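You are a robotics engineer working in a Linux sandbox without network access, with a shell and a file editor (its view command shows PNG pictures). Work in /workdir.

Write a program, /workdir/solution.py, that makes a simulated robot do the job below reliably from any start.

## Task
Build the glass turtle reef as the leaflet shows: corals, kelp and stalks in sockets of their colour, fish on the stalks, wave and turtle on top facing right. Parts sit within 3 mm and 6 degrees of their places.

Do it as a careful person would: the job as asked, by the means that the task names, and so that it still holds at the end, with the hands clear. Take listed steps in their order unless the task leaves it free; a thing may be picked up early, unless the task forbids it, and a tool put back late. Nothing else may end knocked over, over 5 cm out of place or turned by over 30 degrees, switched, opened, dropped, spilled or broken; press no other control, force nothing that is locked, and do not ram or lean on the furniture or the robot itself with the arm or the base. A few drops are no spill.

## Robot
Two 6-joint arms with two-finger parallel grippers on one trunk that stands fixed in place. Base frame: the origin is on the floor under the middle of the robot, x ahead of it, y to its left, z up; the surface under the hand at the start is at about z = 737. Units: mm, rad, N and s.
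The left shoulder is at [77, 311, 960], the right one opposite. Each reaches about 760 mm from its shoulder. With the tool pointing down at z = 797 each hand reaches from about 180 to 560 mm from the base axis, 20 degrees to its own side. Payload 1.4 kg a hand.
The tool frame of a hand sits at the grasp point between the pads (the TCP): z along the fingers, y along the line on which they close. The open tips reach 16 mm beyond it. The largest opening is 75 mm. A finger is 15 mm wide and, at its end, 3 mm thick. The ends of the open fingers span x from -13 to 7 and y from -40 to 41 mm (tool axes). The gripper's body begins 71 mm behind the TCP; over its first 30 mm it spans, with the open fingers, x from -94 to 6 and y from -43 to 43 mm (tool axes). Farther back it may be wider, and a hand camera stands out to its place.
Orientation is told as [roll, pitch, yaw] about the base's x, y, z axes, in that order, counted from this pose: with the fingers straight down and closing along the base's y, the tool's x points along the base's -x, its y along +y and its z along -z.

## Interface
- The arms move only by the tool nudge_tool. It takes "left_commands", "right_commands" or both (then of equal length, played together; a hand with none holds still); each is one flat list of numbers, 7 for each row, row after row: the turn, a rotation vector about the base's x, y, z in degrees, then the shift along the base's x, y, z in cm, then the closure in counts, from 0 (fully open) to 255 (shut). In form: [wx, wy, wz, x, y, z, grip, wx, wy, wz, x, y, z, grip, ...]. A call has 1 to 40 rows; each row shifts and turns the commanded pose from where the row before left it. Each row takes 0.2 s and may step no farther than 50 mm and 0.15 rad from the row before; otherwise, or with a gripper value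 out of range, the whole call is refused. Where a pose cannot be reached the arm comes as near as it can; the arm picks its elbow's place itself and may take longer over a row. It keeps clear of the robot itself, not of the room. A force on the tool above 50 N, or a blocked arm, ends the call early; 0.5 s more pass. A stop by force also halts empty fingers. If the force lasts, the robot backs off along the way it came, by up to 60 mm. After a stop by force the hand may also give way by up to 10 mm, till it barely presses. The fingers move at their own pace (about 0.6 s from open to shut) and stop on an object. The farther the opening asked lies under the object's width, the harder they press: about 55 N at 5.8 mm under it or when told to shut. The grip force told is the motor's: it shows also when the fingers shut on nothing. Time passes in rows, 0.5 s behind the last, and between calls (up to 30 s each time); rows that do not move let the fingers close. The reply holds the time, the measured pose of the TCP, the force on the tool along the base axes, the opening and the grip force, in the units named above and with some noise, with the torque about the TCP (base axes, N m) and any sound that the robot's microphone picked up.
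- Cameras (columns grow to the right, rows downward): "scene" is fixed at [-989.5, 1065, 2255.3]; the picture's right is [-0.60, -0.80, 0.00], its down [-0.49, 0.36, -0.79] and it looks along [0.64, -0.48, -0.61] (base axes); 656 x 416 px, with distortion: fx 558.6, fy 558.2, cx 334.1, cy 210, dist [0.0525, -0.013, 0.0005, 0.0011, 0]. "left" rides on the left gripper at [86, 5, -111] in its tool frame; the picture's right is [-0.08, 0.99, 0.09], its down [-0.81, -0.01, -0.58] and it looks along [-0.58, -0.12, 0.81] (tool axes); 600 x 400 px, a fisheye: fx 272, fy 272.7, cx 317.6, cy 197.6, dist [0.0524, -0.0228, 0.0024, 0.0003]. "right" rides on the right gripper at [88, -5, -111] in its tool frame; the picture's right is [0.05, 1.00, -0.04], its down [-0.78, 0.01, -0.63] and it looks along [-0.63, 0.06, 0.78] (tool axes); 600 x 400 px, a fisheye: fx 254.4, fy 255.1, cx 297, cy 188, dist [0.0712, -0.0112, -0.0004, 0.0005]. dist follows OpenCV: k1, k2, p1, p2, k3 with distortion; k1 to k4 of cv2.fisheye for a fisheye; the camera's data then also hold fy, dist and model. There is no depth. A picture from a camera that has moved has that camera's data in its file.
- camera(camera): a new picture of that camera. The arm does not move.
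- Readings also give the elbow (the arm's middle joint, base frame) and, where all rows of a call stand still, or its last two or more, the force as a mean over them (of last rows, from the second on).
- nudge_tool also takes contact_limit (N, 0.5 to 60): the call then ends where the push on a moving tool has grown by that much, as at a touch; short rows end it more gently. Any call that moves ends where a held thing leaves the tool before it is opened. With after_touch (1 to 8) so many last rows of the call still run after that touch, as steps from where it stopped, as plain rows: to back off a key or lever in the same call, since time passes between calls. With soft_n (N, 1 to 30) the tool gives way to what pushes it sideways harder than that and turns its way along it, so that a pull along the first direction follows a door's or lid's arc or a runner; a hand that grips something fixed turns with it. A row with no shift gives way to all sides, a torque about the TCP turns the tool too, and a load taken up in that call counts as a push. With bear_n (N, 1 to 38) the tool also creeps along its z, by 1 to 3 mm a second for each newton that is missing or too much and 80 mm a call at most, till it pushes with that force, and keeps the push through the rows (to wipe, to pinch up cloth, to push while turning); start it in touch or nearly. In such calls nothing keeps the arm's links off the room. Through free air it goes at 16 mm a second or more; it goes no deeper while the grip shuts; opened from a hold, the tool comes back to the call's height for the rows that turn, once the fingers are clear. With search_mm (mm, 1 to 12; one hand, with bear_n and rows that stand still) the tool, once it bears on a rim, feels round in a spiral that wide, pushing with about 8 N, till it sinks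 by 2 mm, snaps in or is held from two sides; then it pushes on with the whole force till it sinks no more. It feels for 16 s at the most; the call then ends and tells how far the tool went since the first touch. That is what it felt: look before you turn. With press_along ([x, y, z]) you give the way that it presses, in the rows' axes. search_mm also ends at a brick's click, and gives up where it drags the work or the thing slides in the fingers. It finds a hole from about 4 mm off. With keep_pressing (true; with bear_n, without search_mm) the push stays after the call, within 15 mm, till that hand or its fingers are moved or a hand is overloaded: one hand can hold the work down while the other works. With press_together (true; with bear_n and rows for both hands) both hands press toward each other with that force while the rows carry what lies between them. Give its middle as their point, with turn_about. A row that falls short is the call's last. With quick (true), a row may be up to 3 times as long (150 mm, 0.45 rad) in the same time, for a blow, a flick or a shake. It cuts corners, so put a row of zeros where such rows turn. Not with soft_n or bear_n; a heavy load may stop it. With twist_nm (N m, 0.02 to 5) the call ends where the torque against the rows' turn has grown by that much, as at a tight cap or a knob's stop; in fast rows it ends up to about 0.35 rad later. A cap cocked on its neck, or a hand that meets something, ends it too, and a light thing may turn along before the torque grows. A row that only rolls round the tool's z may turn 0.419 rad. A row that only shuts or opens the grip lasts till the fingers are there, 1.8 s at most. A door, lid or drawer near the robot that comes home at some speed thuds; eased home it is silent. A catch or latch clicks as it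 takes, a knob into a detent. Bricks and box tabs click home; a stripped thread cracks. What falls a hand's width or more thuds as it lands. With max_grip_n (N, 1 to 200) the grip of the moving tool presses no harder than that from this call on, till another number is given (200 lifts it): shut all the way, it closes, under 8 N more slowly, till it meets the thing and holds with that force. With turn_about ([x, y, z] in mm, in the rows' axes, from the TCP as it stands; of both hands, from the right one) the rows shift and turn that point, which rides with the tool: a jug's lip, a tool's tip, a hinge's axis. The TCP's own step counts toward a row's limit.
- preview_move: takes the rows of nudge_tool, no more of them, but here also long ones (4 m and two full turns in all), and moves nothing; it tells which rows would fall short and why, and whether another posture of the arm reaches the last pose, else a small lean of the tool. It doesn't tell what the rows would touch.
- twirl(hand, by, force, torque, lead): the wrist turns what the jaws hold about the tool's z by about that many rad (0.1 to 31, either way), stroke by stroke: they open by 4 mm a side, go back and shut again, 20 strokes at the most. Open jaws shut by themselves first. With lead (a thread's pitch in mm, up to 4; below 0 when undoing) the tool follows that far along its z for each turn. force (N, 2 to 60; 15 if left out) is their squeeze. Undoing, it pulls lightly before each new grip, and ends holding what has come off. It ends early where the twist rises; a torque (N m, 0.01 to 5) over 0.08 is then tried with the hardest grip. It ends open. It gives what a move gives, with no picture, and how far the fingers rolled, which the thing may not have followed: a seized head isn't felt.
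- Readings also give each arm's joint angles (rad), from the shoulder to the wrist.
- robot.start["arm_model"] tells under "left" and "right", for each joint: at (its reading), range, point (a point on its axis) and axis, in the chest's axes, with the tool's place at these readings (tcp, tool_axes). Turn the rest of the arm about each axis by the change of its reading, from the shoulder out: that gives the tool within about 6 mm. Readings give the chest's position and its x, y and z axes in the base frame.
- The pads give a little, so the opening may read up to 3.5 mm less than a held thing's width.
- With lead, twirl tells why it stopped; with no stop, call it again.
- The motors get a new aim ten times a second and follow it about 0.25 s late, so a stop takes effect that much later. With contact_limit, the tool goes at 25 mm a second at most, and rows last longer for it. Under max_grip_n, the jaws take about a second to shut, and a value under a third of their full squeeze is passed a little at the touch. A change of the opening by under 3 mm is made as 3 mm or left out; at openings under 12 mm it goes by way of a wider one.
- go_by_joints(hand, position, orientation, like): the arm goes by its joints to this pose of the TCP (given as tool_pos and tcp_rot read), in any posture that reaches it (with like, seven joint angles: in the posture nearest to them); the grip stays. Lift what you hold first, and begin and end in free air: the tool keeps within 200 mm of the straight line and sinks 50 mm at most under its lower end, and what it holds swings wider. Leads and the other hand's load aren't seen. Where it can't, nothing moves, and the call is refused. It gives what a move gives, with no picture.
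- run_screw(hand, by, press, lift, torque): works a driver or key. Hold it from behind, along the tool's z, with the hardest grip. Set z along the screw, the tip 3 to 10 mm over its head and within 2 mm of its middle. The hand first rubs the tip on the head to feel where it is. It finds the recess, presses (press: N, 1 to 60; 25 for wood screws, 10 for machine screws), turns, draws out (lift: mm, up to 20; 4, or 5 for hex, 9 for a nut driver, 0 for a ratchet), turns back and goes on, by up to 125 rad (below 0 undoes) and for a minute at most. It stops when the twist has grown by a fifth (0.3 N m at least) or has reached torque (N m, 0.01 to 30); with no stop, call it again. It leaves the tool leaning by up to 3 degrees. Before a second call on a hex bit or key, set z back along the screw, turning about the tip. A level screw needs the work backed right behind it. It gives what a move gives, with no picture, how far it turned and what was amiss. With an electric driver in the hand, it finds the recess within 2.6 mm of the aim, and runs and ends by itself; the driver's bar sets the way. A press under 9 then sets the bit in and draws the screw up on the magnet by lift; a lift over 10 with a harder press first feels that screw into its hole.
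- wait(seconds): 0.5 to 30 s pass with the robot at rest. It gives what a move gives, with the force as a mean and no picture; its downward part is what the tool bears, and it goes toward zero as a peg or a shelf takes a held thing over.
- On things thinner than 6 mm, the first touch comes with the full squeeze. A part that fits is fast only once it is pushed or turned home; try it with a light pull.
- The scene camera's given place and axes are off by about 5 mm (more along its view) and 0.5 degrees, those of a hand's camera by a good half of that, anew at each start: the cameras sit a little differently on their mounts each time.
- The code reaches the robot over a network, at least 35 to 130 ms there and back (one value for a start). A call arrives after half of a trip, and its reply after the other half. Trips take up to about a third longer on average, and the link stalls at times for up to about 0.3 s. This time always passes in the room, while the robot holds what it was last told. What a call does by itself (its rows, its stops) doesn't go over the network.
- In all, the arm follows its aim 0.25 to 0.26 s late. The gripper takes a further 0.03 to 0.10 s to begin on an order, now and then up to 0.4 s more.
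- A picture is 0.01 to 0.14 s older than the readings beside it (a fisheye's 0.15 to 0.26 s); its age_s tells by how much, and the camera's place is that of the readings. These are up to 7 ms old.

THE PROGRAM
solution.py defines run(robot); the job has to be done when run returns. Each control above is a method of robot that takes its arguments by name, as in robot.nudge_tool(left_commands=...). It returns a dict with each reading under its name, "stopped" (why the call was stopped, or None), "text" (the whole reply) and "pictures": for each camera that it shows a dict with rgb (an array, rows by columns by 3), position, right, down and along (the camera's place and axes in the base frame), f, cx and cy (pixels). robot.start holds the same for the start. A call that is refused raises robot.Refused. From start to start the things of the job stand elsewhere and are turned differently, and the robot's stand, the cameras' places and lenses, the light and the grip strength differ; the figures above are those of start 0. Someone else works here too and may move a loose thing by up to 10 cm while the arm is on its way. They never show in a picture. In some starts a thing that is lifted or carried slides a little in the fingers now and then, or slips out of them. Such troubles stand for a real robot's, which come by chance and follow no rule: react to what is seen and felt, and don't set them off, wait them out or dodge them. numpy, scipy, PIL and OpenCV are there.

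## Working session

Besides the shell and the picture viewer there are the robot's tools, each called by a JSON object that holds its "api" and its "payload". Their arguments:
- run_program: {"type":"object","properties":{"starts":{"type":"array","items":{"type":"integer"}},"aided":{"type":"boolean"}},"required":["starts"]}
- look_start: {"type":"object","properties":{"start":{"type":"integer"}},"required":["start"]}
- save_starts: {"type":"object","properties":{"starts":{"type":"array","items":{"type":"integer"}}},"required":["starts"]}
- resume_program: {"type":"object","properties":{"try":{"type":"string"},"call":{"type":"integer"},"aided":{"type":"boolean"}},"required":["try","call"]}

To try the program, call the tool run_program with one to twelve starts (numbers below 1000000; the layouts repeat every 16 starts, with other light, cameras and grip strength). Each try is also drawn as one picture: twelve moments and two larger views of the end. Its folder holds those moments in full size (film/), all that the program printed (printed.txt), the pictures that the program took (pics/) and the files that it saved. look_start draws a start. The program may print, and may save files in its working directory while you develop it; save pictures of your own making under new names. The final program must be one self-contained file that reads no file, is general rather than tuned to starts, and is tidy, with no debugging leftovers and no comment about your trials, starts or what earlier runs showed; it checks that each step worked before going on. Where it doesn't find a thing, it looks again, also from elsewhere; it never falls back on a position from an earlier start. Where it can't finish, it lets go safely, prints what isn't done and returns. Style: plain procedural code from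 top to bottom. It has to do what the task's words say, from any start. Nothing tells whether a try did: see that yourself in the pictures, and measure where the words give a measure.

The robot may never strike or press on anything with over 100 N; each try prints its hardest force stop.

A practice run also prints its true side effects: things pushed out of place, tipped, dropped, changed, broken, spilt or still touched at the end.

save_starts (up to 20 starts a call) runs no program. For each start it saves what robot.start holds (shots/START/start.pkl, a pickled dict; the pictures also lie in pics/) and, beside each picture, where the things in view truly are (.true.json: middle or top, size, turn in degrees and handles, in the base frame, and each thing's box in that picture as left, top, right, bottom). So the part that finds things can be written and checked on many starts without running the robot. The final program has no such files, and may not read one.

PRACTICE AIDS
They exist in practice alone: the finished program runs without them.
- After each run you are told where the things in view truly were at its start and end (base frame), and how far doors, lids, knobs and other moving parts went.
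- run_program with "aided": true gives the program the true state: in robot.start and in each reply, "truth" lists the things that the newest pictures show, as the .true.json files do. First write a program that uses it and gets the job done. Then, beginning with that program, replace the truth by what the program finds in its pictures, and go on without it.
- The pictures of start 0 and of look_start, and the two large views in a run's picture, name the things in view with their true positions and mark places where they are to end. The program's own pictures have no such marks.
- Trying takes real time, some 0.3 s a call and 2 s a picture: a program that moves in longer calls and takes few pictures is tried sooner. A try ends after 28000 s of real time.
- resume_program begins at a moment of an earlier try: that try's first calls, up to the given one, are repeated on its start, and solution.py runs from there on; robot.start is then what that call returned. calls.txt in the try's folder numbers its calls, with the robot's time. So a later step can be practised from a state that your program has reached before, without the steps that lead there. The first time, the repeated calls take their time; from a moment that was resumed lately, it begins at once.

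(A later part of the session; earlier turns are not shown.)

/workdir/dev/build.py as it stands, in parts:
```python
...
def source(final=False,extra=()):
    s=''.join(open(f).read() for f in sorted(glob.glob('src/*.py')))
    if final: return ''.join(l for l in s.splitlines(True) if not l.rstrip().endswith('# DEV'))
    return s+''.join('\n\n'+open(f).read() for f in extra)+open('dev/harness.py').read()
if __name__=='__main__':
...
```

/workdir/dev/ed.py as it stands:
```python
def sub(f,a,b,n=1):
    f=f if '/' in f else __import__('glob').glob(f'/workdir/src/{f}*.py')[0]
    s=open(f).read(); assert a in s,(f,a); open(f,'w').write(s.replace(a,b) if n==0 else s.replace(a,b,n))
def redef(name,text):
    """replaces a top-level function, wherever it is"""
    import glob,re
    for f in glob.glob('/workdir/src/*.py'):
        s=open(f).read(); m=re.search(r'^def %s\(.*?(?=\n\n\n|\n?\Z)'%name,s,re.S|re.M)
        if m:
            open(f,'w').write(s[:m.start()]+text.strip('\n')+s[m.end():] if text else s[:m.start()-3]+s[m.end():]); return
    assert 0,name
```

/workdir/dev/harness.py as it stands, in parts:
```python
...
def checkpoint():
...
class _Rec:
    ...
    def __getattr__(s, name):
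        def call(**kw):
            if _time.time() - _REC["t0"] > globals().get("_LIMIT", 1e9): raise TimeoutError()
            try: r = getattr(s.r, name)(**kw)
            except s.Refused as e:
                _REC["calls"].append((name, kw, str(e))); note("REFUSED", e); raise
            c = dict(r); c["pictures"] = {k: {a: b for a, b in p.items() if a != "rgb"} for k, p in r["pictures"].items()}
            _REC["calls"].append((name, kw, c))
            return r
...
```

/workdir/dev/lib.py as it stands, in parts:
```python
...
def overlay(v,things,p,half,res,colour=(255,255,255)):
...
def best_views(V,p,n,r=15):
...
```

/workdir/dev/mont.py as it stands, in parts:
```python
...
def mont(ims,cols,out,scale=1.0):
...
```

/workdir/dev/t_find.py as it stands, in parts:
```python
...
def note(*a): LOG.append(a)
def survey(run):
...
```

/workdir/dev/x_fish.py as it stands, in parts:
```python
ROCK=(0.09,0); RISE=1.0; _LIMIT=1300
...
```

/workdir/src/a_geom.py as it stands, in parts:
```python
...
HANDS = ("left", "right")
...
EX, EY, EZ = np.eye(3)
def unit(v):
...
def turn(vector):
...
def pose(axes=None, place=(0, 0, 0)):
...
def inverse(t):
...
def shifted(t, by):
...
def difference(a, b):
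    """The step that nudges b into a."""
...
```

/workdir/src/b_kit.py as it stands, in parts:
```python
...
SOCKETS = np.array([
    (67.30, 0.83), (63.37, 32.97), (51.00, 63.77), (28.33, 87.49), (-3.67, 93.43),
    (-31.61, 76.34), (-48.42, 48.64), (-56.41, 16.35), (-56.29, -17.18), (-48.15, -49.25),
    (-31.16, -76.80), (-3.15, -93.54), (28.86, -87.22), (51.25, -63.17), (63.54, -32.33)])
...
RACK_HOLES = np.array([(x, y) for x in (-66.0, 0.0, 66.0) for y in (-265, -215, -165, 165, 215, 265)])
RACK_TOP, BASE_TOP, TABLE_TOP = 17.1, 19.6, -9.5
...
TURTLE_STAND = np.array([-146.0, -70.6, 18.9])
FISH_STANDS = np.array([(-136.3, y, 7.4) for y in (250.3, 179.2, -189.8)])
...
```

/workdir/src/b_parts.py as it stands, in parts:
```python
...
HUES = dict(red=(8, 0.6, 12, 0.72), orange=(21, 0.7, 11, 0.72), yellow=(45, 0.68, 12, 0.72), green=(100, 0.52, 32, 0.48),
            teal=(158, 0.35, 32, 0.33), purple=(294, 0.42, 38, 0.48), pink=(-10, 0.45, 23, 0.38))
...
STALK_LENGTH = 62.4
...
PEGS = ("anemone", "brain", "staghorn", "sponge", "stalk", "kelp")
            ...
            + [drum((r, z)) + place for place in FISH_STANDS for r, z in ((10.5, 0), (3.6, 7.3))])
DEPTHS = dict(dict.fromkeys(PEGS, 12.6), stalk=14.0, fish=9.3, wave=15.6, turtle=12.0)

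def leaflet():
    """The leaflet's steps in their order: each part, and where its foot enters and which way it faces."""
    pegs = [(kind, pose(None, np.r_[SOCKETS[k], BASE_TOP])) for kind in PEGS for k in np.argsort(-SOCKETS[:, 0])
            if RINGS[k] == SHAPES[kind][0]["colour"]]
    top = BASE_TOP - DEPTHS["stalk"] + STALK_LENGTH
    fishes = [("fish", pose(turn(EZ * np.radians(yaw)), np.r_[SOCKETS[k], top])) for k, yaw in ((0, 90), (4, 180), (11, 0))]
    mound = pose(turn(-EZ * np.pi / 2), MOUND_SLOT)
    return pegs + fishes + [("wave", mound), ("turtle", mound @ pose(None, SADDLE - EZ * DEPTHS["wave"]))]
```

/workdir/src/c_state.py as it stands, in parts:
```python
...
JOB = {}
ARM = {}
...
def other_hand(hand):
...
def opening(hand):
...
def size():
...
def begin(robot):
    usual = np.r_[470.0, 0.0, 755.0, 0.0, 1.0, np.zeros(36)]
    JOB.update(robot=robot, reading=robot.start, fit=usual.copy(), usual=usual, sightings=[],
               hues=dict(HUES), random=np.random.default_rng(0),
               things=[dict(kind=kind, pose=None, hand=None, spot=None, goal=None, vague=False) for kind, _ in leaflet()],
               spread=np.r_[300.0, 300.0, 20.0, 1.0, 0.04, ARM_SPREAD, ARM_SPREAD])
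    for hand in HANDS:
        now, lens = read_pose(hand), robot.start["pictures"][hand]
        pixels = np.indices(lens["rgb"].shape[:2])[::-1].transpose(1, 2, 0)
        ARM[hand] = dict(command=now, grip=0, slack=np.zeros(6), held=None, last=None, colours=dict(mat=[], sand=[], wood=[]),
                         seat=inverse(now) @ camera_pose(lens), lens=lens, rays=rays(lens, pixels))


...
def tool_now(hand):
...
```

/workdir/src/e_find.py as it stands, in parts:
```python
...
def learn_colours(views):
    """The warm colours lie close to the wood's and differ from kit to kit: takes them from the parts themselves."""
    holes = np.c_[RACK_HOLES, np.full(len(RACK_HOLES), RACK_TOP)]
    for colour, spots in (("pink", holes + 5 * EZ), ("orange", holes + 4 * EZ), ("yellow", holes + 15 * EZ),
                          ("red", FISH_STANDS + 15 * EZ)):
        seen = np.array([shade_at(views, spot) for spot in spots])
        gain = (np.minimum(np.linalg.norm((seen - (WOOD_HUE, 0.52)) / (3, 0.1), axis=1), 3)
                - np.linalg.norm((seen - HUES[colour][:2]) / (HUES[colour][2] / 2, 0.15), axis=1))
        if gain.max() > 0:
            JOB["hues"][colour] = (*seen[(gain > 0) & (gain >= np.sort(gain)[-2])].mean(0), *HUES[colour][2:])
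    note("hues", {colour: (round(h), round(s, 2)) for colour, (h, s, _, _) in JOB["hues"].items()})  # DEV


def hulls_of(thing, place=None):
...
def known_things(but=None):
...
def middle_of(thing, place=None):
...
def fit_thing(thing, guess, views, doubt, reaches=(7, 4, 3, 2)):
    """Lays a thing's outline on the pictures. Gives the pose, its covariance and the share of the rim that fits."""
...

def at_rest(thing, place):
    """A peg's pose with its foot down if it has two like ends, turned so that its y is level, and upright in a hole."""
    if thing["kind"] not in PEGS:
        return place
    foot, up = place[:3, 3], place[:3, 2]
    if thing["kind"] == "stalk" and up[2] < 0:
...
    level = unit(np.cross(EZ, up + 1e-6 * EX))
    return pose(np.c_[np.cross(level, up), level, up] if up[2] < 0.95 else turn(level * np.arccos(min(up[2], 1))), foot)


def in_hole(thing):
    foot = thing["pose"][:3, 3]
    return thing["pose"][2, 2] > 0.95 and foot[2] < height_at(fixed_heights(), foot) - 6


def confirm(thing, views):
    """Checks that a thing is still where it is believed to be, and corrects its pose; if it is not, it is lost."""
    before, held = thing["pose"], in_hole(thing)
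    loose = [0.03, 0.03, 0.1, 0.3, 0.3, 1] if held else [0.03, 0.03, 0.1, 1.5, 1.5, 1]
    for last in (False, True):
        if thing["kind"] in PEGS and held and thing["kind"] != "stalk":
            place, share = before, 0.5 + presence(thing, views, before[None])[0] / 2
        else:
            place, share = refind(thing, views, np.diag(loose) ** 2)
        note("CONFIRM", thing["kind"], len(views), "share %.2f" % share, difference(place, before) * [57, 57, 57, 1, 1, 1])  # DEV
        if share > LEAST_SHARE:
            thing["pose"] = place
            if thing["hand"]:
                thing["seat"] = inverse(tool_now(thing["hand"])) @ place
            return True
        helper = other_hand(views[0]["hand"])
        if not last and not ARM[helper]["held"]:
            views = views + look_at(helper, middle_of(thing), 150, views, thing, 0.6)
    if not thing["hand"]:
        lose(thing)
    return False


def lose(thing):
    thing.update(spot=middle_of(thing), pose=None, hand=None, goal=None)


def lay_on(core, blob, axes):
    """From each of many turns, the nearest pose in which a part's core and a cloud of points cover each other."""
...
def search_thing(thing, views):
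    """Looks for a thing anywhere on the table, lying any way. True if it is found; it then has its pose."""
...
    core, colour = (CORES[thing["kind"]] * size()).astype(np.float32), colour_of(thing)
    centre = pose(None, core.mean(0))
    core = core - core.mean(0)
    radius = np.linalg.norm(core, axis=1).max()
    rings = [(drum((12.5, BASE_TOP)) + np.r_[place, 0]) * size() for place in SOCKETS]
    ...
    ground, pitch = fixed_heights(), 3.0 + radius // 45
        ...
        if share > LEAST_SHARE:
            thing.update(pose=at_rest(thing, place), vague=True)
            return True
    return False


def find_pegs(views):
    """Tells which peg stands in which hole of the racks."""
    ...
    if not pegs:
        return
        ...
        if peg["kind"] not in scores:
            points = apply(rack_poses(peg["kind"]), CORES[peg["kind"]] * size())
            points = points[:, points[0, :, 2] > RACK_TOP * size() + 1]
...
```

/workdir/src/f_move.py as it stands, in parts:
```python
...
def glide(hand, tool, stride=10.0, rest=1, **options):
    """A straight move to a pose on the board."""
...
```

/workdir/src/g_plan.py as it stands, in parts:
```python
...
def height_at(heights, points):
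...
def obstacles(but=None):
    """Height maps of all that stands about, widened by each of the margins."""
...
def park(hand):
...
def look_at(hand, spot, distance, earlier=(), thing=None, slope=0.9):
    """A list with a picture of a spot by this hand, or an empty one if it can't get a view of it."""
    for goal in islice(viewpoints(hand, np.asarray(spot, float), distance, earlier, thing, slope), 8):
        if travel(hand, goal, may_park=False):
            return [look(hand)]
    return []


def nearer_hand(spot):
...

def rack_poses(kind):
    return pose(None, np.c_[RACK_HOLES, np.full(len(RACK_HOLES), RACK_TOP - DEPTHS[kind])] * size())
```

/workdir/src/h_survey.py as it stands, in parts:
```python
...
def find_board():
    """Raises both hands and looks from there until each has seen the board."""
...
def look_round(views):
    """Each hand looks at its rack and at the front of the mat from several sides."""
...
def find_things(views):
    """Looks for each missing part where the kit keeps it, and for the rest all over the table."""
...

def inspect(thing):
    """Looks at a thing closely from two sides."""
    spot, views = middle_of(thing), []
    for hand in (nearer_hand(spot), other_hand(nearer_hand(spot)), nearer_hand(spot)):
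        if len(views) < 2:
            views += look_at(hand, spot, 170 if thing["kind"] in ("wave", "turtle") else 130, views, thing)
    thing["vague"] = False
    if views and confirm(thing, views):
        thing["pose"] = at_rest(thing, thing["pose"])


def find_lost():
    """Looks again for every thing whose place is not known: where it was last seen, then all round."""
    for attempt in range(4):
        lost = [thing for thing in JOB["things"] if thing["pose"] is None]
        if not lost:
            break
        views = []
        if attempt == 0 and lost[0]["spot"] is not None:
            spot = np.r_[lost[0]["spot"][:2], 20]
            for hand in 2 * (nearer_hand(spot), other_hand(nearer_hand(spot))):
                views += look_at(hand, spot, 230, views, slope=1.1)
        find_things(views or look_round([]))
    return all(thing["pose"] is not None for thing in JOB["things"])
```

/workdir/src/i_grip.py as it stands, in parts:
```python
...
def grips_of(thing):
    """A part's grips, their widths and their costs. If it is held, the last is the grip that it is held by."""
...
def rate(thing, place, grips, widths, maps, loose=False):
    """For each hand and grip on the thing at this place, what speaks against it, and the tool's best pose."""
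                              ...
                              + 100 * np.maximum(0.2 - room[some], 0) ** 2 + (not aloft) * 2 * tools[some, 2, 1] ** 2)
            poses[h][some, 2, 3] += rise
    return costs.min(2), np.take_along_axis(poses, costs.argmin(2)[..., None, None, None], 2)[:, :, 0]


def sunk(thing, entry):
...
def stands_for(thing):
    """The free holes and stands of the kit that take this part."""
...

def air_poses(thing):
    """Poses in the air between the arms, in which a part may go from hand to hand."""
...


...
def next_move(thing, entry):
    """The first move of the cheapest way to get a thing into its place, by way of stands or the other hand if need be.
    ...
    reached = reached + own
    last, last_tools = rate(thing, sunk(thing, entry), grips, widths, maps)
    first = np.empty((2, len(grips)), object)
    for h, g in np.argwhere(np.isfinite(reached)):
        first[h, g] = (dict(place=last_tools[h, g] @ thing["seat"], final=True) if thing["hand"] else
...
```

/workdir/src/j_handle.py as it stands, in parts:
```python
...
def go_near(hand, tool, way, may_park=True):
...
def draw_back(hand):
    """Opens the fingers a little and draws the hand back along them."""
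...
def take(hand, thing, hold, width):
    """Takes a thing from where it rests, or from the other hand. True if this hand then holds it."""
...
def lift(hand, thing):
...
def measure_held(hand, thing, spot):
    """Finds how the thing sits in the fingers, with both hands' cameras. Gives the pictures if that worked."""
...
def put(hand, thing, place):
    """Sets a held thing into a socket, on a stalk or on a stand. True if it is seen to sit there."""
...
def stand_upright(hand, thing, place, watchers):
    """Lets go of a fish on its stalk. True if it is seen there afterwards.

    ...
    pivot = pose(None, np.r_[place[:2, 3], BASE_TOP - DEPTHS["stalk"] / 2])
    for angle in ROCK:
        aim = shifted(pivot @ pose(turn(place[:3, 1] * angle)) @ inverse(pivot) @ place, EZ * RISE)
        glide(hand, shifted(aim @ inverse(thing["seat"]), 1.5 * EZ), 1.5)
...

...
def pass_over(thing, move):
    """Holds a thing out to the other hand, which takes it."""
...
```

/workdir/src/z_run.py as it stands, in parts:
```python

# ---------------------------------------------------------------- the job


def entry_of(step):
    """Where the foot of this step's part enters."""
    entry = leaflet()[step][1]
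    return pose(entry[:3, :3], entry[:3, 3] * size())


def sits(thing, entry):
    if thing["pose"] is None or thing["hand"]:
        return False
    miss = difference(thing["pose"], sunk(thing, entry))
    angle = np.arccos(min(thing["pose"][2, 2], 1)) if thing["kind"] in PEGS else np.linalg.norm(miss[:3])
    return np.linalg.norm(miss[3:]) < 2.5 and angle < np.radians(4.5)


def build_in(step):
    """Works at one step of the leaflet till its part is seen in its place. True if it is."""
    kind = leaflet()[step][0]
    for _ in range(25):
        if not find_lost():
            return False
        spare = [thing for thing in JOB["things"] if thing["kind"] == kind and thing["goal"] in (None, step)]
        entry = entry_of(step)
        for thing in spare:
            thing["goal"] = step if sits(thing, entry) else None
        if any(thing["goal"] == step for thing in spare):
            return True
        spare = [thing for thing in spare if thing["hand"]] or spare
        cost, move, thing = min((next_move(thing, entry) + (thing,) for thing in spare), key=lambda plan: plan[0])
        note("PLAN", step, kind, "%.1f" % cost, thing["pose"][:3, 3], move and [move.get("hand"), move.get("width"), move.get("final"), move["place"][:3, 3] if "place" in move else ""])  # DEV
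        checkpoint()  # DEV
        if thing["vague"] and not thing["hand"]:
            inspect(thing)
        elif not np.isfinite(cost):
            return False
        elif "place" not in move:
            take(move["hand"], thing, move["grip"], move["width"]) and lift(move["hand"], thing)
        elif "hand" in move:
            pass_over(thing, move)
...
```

```bash
cd /workdir; export OMP_NUM_THREADS=1
cat > /tmp/e.py <<'E'
exec(open('dev/ed.py').read())
sub('j_handle','for angle in ROCK:','for angle in (0.12, 0.003):')
sub('j_handle','aim = shifted(pivot @ pose(turn(place[:3, 1] * angle)) @ inverse(pivot) @ place, EZ * RISE)','aim = pivot @ pose(turn(place[:3, 1] * angle)) @ inverse(pivot) @ place')
sub('b_parts','fish=9.3','fish=9.0')
sub('c_state','hues=dict(HUES),','failures=[], hues=dict(HUES),')
sub('i_grip','''            poses[h][some, 2, 3] += rise
''','''            poses[h][some, 2, 3] += rise
        for failed in (tool for who, tool in JOB["failures"] if who == hand):
            costs[h] += 2 * np.exp(-(((tools - failed) / (0.5, 0.5, 0.5, 20)) ** 2).sum((2, 3)))
''')
sub('dev/harness.py','            try: r = getattr','            t = _time.time()\n            try: r = getattr')
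sub('dev/harness.py','c = dict(r);','c = dict(r, real=_time.time() - t);')
E
python3 /tmp/e.py; cat > dev/t_l4.py <<'E'
exec(open('dev/t_find.py').read().split("if __name__")[0])
V=survey('010_start20'); learn_colours(V); find_things(V); print(JOB['fit'][:5])
ims=[]
for t in JOB['things']:
    if t['kind']=='fish':
        g,w,o=grips_of(t); c=rate(t,t['pose'],g,w,obstacles(t),True)[0]
        print(t['pose'][:3,3],t['pose'][:3,2],t['pose'][:3,0],np.isfinite(c).sum(1),[round(next_move(t,entry_of(s))[0],1) for s in (15,16,17)])
        ims+=[overlay(V[i],[t],middle_of(t),60,2) for i in best_views(V,middle_of(t),1)]
for s in (15,16,17): c=rate(t:=JOB['things'][15],sunk(t,entry_of(s)),g,w,obstacles(t))[0]; print(s,np.isfinite(c).sum(1),c.min(1))
mont(ims,4,'tmp/m.png')
E
python3 dev/t_l4.py
```

```text
[495.07 196.68 744.62   0.16   0.99]
[-135.07  247.42    7.45] [ 0. -0.  1.] [-0. -1. -0.] [10  0] [5.7, 0.6, 2.7]
[-134.97 -187.43    7.46] [0. 0. 1.] [-0.01 -1.    0.  ] [11 15] [5.7, 2.5, 0.7]
[-132.49  169.03   29.96] [-0.18  0.76 -0.63] [ 0.32 -0.56 -0.77] [0 0] [inf, inf, inf]
15 [16  0] [ 0. inf]
16 [17  0] [ 0. inf]
17 [13  2] [0. 0.]
```

View /workdir/tmp/m.png

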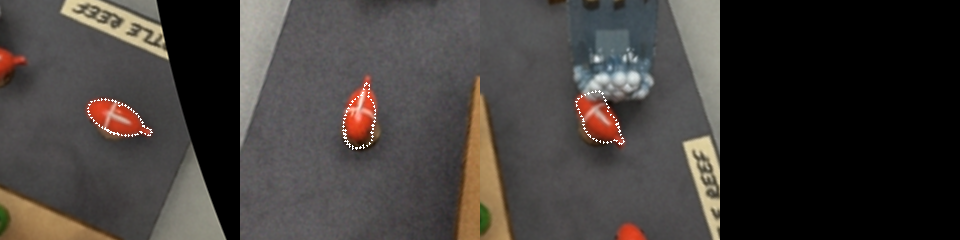

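```bash
cd /workdir; export OMP_NUM_THREADS=1; cat > /tmp/e.py <<'E'
exec(open('dev/ed.py').read())
sub('e_find','''lying any way. True if it is found; it then has its pose."""
    thing["pose"], random = None, JOB["random"]''','''lying any way. Gives its pose, or None, and the share that fits."""
    thing["pose"], random = None, JOB["random"]''')
sub('e_find','''            thing.update(pose=at_rest(thing, place), vague=True)
            return True
    return False
''','''            return at_rest(thing, place), share
    return None, 0
''')
redef('at_rest','''
def at_rest(thing, place):
    """A peg's pose with its foot down if it has two like ends, turned so that its y is level, and home in a hole."""
    if thing["kind"] not in PEGS:
        return place
    foot, up = place[:3, 3], place[:3, 2]
    if thing["kind"] == "stalk" and up[2] < 0:
        foot, up = foot + up * STALK_LENGTH * size(), -up
    for hole in np.r_[RACK_ENTRIES, SOCKET_ENTRIES]:
        home = (hole - EZ * DEPTHS[thing["kind"]]) * size()
        if up[2] > 0.9 and np.linalg.norm(foot + 22 * (up - EZ) - home) < 4.5:
            return pose(None, home)
    level = unit(np.cross(EZ, up + 1e-6 * EX))
    return pose(np.c_[np.cross(level, up), level, up] if up[2] < 0.95 else turn(level * np.arccos(min(up[2], 1))), foot)
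''')
sub('b_kit','MAT = (','''RACK_ENTRIES, SOCKET_ENTRIES = np.insert(RACK_HOLES, 2, RACK_TOP, 1), np.insert(SOCKETS, 2, BASE_TOP, 1)
MAT = (''')
sub('e_find','''    holes = np.c_[RACK_HOLES, np.full(len(RACK_HOLES), RACK_TOP)]
    for colour, spots in (("pink", holes + 5 * EZ), ("orange", holes + 4 * EZ), ("yellow", holes + 15 * EZ),
                          ("red", FISH_STANDS + 15 * EZ)):''','''    for colour, spots in (("pink", RACK_ENTRIES + 5 * EZ), ("orange", RACK_ENTRIES + 4 * EZ),
                          ("yellow", RACK_ENTRIES + 15 * EZ), ("red", FISH_STANDS + 15 * EZ)):''')
redef('rack_poses','''
def rack_poses(kind):
    return pose(None, (RACK_ENTRIES - EZ * DEPTHS[kind]) * size())
''')
sub('b_parts','pose(None, np.r_[SOCKETS[k], BASE_TOP])','pose(None, SOCKET_ENTRIES[k])')
redef('find_things','''
def find_on_stand(thing, views):
    """The pose of a fish or the turtle if it sits on one of its stands, or None."""
    stands = dict(fish=FISH_STANDS, turtle=[TURTLE_STAND - EZ * DEPTHS["turtle"]]).get(thing["kind"], [])
    for home in (pose(turn(-EZ * np.pi / 2), stand * size()) for stand in stands):
        if all(np.linalg.norm((other["pose"] - home)[:3, 3]) > 15 for other in known_things()):
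            place, _, share = fit_thing(thing, home, views, np.diag([0.01, 0.01, 0.3, 1, 1, 0.3]) ** 2)
            note("home", thing["kind"], "%.2f" % share, difference(place, home) * [57, 57, 57, 1, 1, 1])  # DEV
            if share > 0.5:
                return place
    return None


def find_things(views):
    """Looks for each missing part where the kit keeps it, and else all over the table."""
    find_pegs(views)
    for thing in JOB["things"][::-1]:
        if thing["pose"] is None:
            thing["pose"] = find_on_stand(thing, views)
        if thing["pose"] is None:
            thing.update(pose=search_thing(thing, views)[0], vague=True)
''')
redef('inspect','''
def inspect(thing):
    """Looks at a thing closely from three sides."""
    spot, views = middle_of(thing), []
    for hand in 3 * (nearer_hand(spot), other_hand(nearer_hand(spot))):
        if len(views) < 3:
            views += look_at(hand, spot, 170 if thing["kind"] in ("wave", "turtle") else 130, views, thing)
    thing["vague"] = False
    share = confirm(thing, views) if views else 0
    if 0 < share < 0.75 and not in_hole(thing):
        known = thing["pose"]
        place, its_share = search_thing(thing, views)
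        thing["pose"] = place if its_share > share + 0.08 else known
    if share:
        thing["pose"] = at_rest(thing, thing["pose"])
''')
sub('e_find','''and corrects its pose; if it is not, it is lost."""''','''and corrects its pose.

    Gives the share of it that fits, or 0 if it is not there; it is then lost, unless a hand holds it.
    """''')
sub('e_find','''                thing["seat"] = inverse(tool_now(thing["hand"])) @ place
            return True
        helper = other_hand(views[0]["hand"])
        if not last and not ARM[helper]["held"]:
            views = views + look_at(helper, middle_of(thing), 150, views, thing, 0.6)
    if not thing["hand"]:
        lose(thing)
    return False''','''                thing["seat"] = inverse(tool_now(thing["hand"])) @ place
            return share
        if not last:
            views = views + look_at(other_hand(views[0]["hand"]), middle_of(thing), 150, views, thing, 0.6)
    if not thing["hand"]:
        lose(thing)
    return 0''')
sub('g_plan','''can't get a view of it."""
''','''can't get a view of it."""
    if ARM[hand]["held"]:
        return []
''')
sub('h_survey','''            break
        views = []
''','''            break
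        views = []
        for hand in HANDS:
            if ARM[hand]["held"]:
                park(hand)
''')
sub('i_grip','last, last_tools = rate(thing, sunk(thing, entry), grips, widths, maps)','''last, last_tools = rate(thing, sunk(thing, entry), grips, widths, maps)
    if thing["hand"] and np.isinf(reached + last).all():
        last, last_tools = last, last_tools''') if 0 else 0
sub('i_grip','''def air_poses(thing):''','''def patches_for(thing):
    """Poses in which a held thing, tilted as it is, touches a free patch of the mat."""
    heights, places = obstacles(thing)[-1], []
    for x, y, yaw in JOB["random"].uniform((MAT[0], MAT[2], -1.5), (MAT[1], MAT[3], 1.5), (300, 3)):
        place = pose(turn(EZ * yaw) @ thing["pose"][:3, :3], (x, y, 0))
        corners = np.vstack(hulls_of(thing, place))
        if (abs(height_at(heights, corners)) < 1).all():
            places.append(shifted(place, -EZ * corners[:, 2].min()))
    return places


def air_poses(thing):''')
s=open('src/j_handle.py').read()+'''

def set_down(hand):
    """Lays what a hand holds on the mat, to be found and taken afresh."""
    for _ in range(3):
        thing = ARM[hand]["held"]
        if not thing:
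            break
        maps, h = obstacles(thing), HANDS.index(hand)
        rated = [rate(thing, place, inverse(thing["seat"])[None], np.array([opening(hand)]), maps, loose=True)
                 for place in patches_for(thing)]
        rated = [(costs[h, 0], tools[h, 0]) for costs, tools in rated if np.isfinite(costs[h, 0])]
        tool = min(rated, key=lambda option: option[0], default=(0, None))[1]
        if tool is not None and go_near(hand, tool, 20 * EZ) and thing["hand"] == hand:
            glide(hand, tool, 4, contact_limit=12)
            draw_back(hand)
            lose(thing)
'''
open('src/j_handle.py','w').write(s)
redef('lose','''
def lose(thing):
    if thing["pose"] is not None:
        thing.update(spot=middle_of(thing), pose=None, hand=None, goal=None)
''')
open('src/z_run.py','w').write('''

# ---------------------------------------------------------------- the job

STEPS = leaflet()
TOLERANCE = np.array([3.0, np.radians(6)])


def entry_of(step):
    """Where the foot of this step's part enters."""
    return pose(STEPS[step][1][:3, :3], STEPS[step][1][:3, 3] * size())


def misfit(thing, entry):
    """How far a thing is from sitting in this entry, in tolerances."""
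    if thing["pose"] is None or thing["hand"]:
        return np.inf
    miss = difference(thing["pose"], sunk(thing, entry))
    angle = np.arccos(min(thing["pose"][2, 2], 1)) if thing["kind"] in PEGS else np.linalg.norm(miss[:3])
    return max((np.linalg.norm(miss[3:]), angle) / TOLERANCE)


def make_move(thing, entry, move):
    """Makes the next move of a plan, and notes the tool's pose if it fails, so that the next plan tries another."""
    hand = move.get("hand", thing["hand"])
    tool = move.get("place", thing["pose"]) @ (move["grip"] if "grip" in move else inverse(thing["seat"]))
    if "place" in move:
        done = pass_over(thing, move) if "grip" in move else put(hand, thing, move["place"])
    elif thing["kind"] == "fish" and misfit(thing, entry) < 2.5 and thing["pose"][2, 3] < sunk(thing, entry)[2, 3] + 2.5:
        done = take(hand, thing, move["grip"], move["width"])
        if done:
            views = measure_held(hand, thing, middle_of(thing))
            done = stand_upright(hand, thing, sunk(thing, entry), [view["hand"] for view in views] or [hand])
    else:
        done = take(hand, thing, move["grip"], move["width"]) and lift(hand, thing)
    if not done:
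        note("FAILED", thing["kind"], hand)  # DEV
        JOB["failures"].append((hand, tool))


def bring(things, entry, may_clear=True):
    """Works till one of these like things is seen to sit in the entry. Gives that thing, or None."""
    for attempt in range(30):
        if not find_lost():
            break
        best = min(things, key=lambda thing: misfit(thing, entry))
        if misfit(best, entry) < min(0.72 + 0.025 * attempt, 1):
            return best
        choice = [thing for thing in things if thing["hand"] or misfit(thing, entry) < 5] or things
        cost, move, thing = min((next_move(thing, entry) + (thing,) for thing in choice), key=lambda plan: plan[0])
        note("PLAN", JOB.get("step"), thing["kind"], "%.1f" % cost, thing["pose"][:3, 3], move and [move.get("hand"), move.get("width"), move.get("final"), move["place"][:3, 3] if "place" in move else ""])  # DEV
        checkpoint()  # DEV
        if thing["vague"] and not thing["hand"]:
            inspect(thing)
        elif np.isfinite(cost):
            make_move(thing, entry, move)
        elif thing["hand"]:
            set_down(thing["hand"])
        elif not (may_clear and clear_round(thing, entry)):
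            inspect(choice[attempt % len(choice)])
    return None


def clear_round(thing, entry):
    """Brings a loose part that keeps the hands from this thing to a stand. True if that worked."""
    loose = [other for other in known_things(thing) if other["goal"] is None]
    for other in sorted(loose, key=lambda other: np.linalg.norm(middle_of(other) - middle_of(thing)))[:3]:
        where = other["pose"]
        for stand in sorted(stands_for(other), key=lambda stand: -np.linalg.norm(stand[:3, 3] - middle_of(thing)))[:2]:
            other["pose"] = sunk(other, stand)
            helps = np.isfinite(next_move(thing, entry)[0])
            other["pose"] = where
            if helps and np.isfinite(next_move(other, stand)[0]):
                return bring([other], stand, False) is not None
    return False


def build_in(step):
    """Does one step of the leaflet, unless it is done. True if its part then sits in its place."""
    if any(thing["goal"] == step for thing in JOB["things"]):
        return True
    JOB["step"] = step  # DEV
    spare = [thing for thing in JOB["things"] if thing["kind"] == STEPS[step][0] and thing["goal"] is None]
    thing = bring(spare, entry_of(step))
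    if thing:
        thing["goal"] = step
    note("STEP", step, thing is not None)  # DEV
    return thing is not None


def check_reef():
    """Looks at the reef from all round; a part that no longer sits in its place counts as not built in."""
    views = []
    for hand, side in zip(HANDS, (1, -1)):
        park(other_hand(hand))
        for spot in ((0, 80 * side, 50), (60, 0, 60), (-20, 20 * side, 70)):
            views += look_at(hand, spot, 200, views[-1:], slope=0.7)
    for thing in known_things():
        step = thing["goal"]
        if views and confirm(thing, views) and misfit(thing, entry_of(step)) > 0.9:
            inspect(thing)
            thing["goal"] = step if misfit(thing, entry_of(step)) < (1.5 if thing["kind"] == "stalk" else 1) else None


def run(robot):
    begin(robot)
    try:
        views = find_board()
        if not views:
            print("Not done: the kit's board was not found.")
            return
        views = look_round(views)
        learn_colours(views)
        find_things(views)
        for _ in range(3):
            if all(build_in(step) for step in range(len(STEPS))):
                check_reef()
            if all(thing["goal"] is not None for thing in JOB["things"]):
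                break
        for hand in HANDS:
            set_down(hand)
            park(hand)
    except robot.Refused as refusal:
        print("The robot refused a move:", refusal)
    done = [thing["goal"] for thing in JOB["things"]]
    missing = [kind for step, (kind, _) in enumerate(STEPS) if step not in done]
    print("Not done, or not seen in place: " + ", ".join(missing) if missing else "The reef is built.")
    note("END", missing)  # DEV
''')
E
python3 /tmp/e.py; python3 dev/t_l4.py;  cat dev/surveys | xargs -n 10 -P 2 python3 dev/t_find.py 2>&1 | sort | sed -E 's/\[[-0-9, ]+\] //' | grep -v '| $'; python3 -m pyflakes --version 2>/dev/null
```

```text
[495.07 196.68 744.62   0.16   0.99]
[-134.97 -187.43    7.46] [0. 0. 1.] [-0.01 -1.    0.  ] [11 15] [5.7, 2.5, 0.7]
[-134.81  178.08    7.46] [0. 0. 1.] [ 0.43 -0.9   0.  ] [0 0] [inf, inf, inf]
[-135.08  247.33    7.37] [ 0. -0.  1.] [-0. -1. -0.] [10  0] [5.7, 0.6, 2.6]
15 [16  0] [ 0. inf]
16 [17  0] [ 0. inf]
17 [13  2] [0. 0.]
```

```bash
cd /workdir && ls && ls src dev && wc -l src/*.py && cat dev/x_lim.py
```

```text
dev
pics
runs
shots
solution.py
src
start0
tmp
dev:
ba0.py
base0.py
base1.py
boards.json
build.py
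cal1.py
ed.py
ev
fing.py
fing2.py
fit0.py
harness.py
kin0.py
kinfit.py
lib.py
model.json
mont.py
ortho.py
sf_fish.py
sf_turtle.py
sf_wave.py
shapefit.py
show.py
st
surveys
t1.py
t2.py
t3.py
t4.py
t_cls.py
t_cls2.py
t_col.py
t_ev.py
t_find.py
t_fish.py
t_fric.py
t_held.py
t_hue.py
t_hue2.py
t_ik.py
t_l4.py
t_plan.py
t_view.py
t_wave.py
x_dith.py
x_feel.py
x_fish.py
x_fold.py
x_lim.py
x_scan.py
x_some.py
x_survey.py

src:
a_geom.py
b_kit.py
b_parts.py
c_state.py
d_see.py
e_find.py
f_move.py
g_plan.py
h_survey.py
i_grip.py
j_handle.py
z_run.py
  167 src/a_geom.py
   68 src/b_kit.py
  123 src/b_parts.py
  123 src/c_state.py
  203 src/d_see.py
  380 src/e_find.py
   74 src/f_move.py
  211 src/g_plan.py
   97 src/h_survey.py
  169 src/i_grip.py
  211 src/j_handle.py
  128 src/z_run.py
 1954 total
_LIMIT=3000
```

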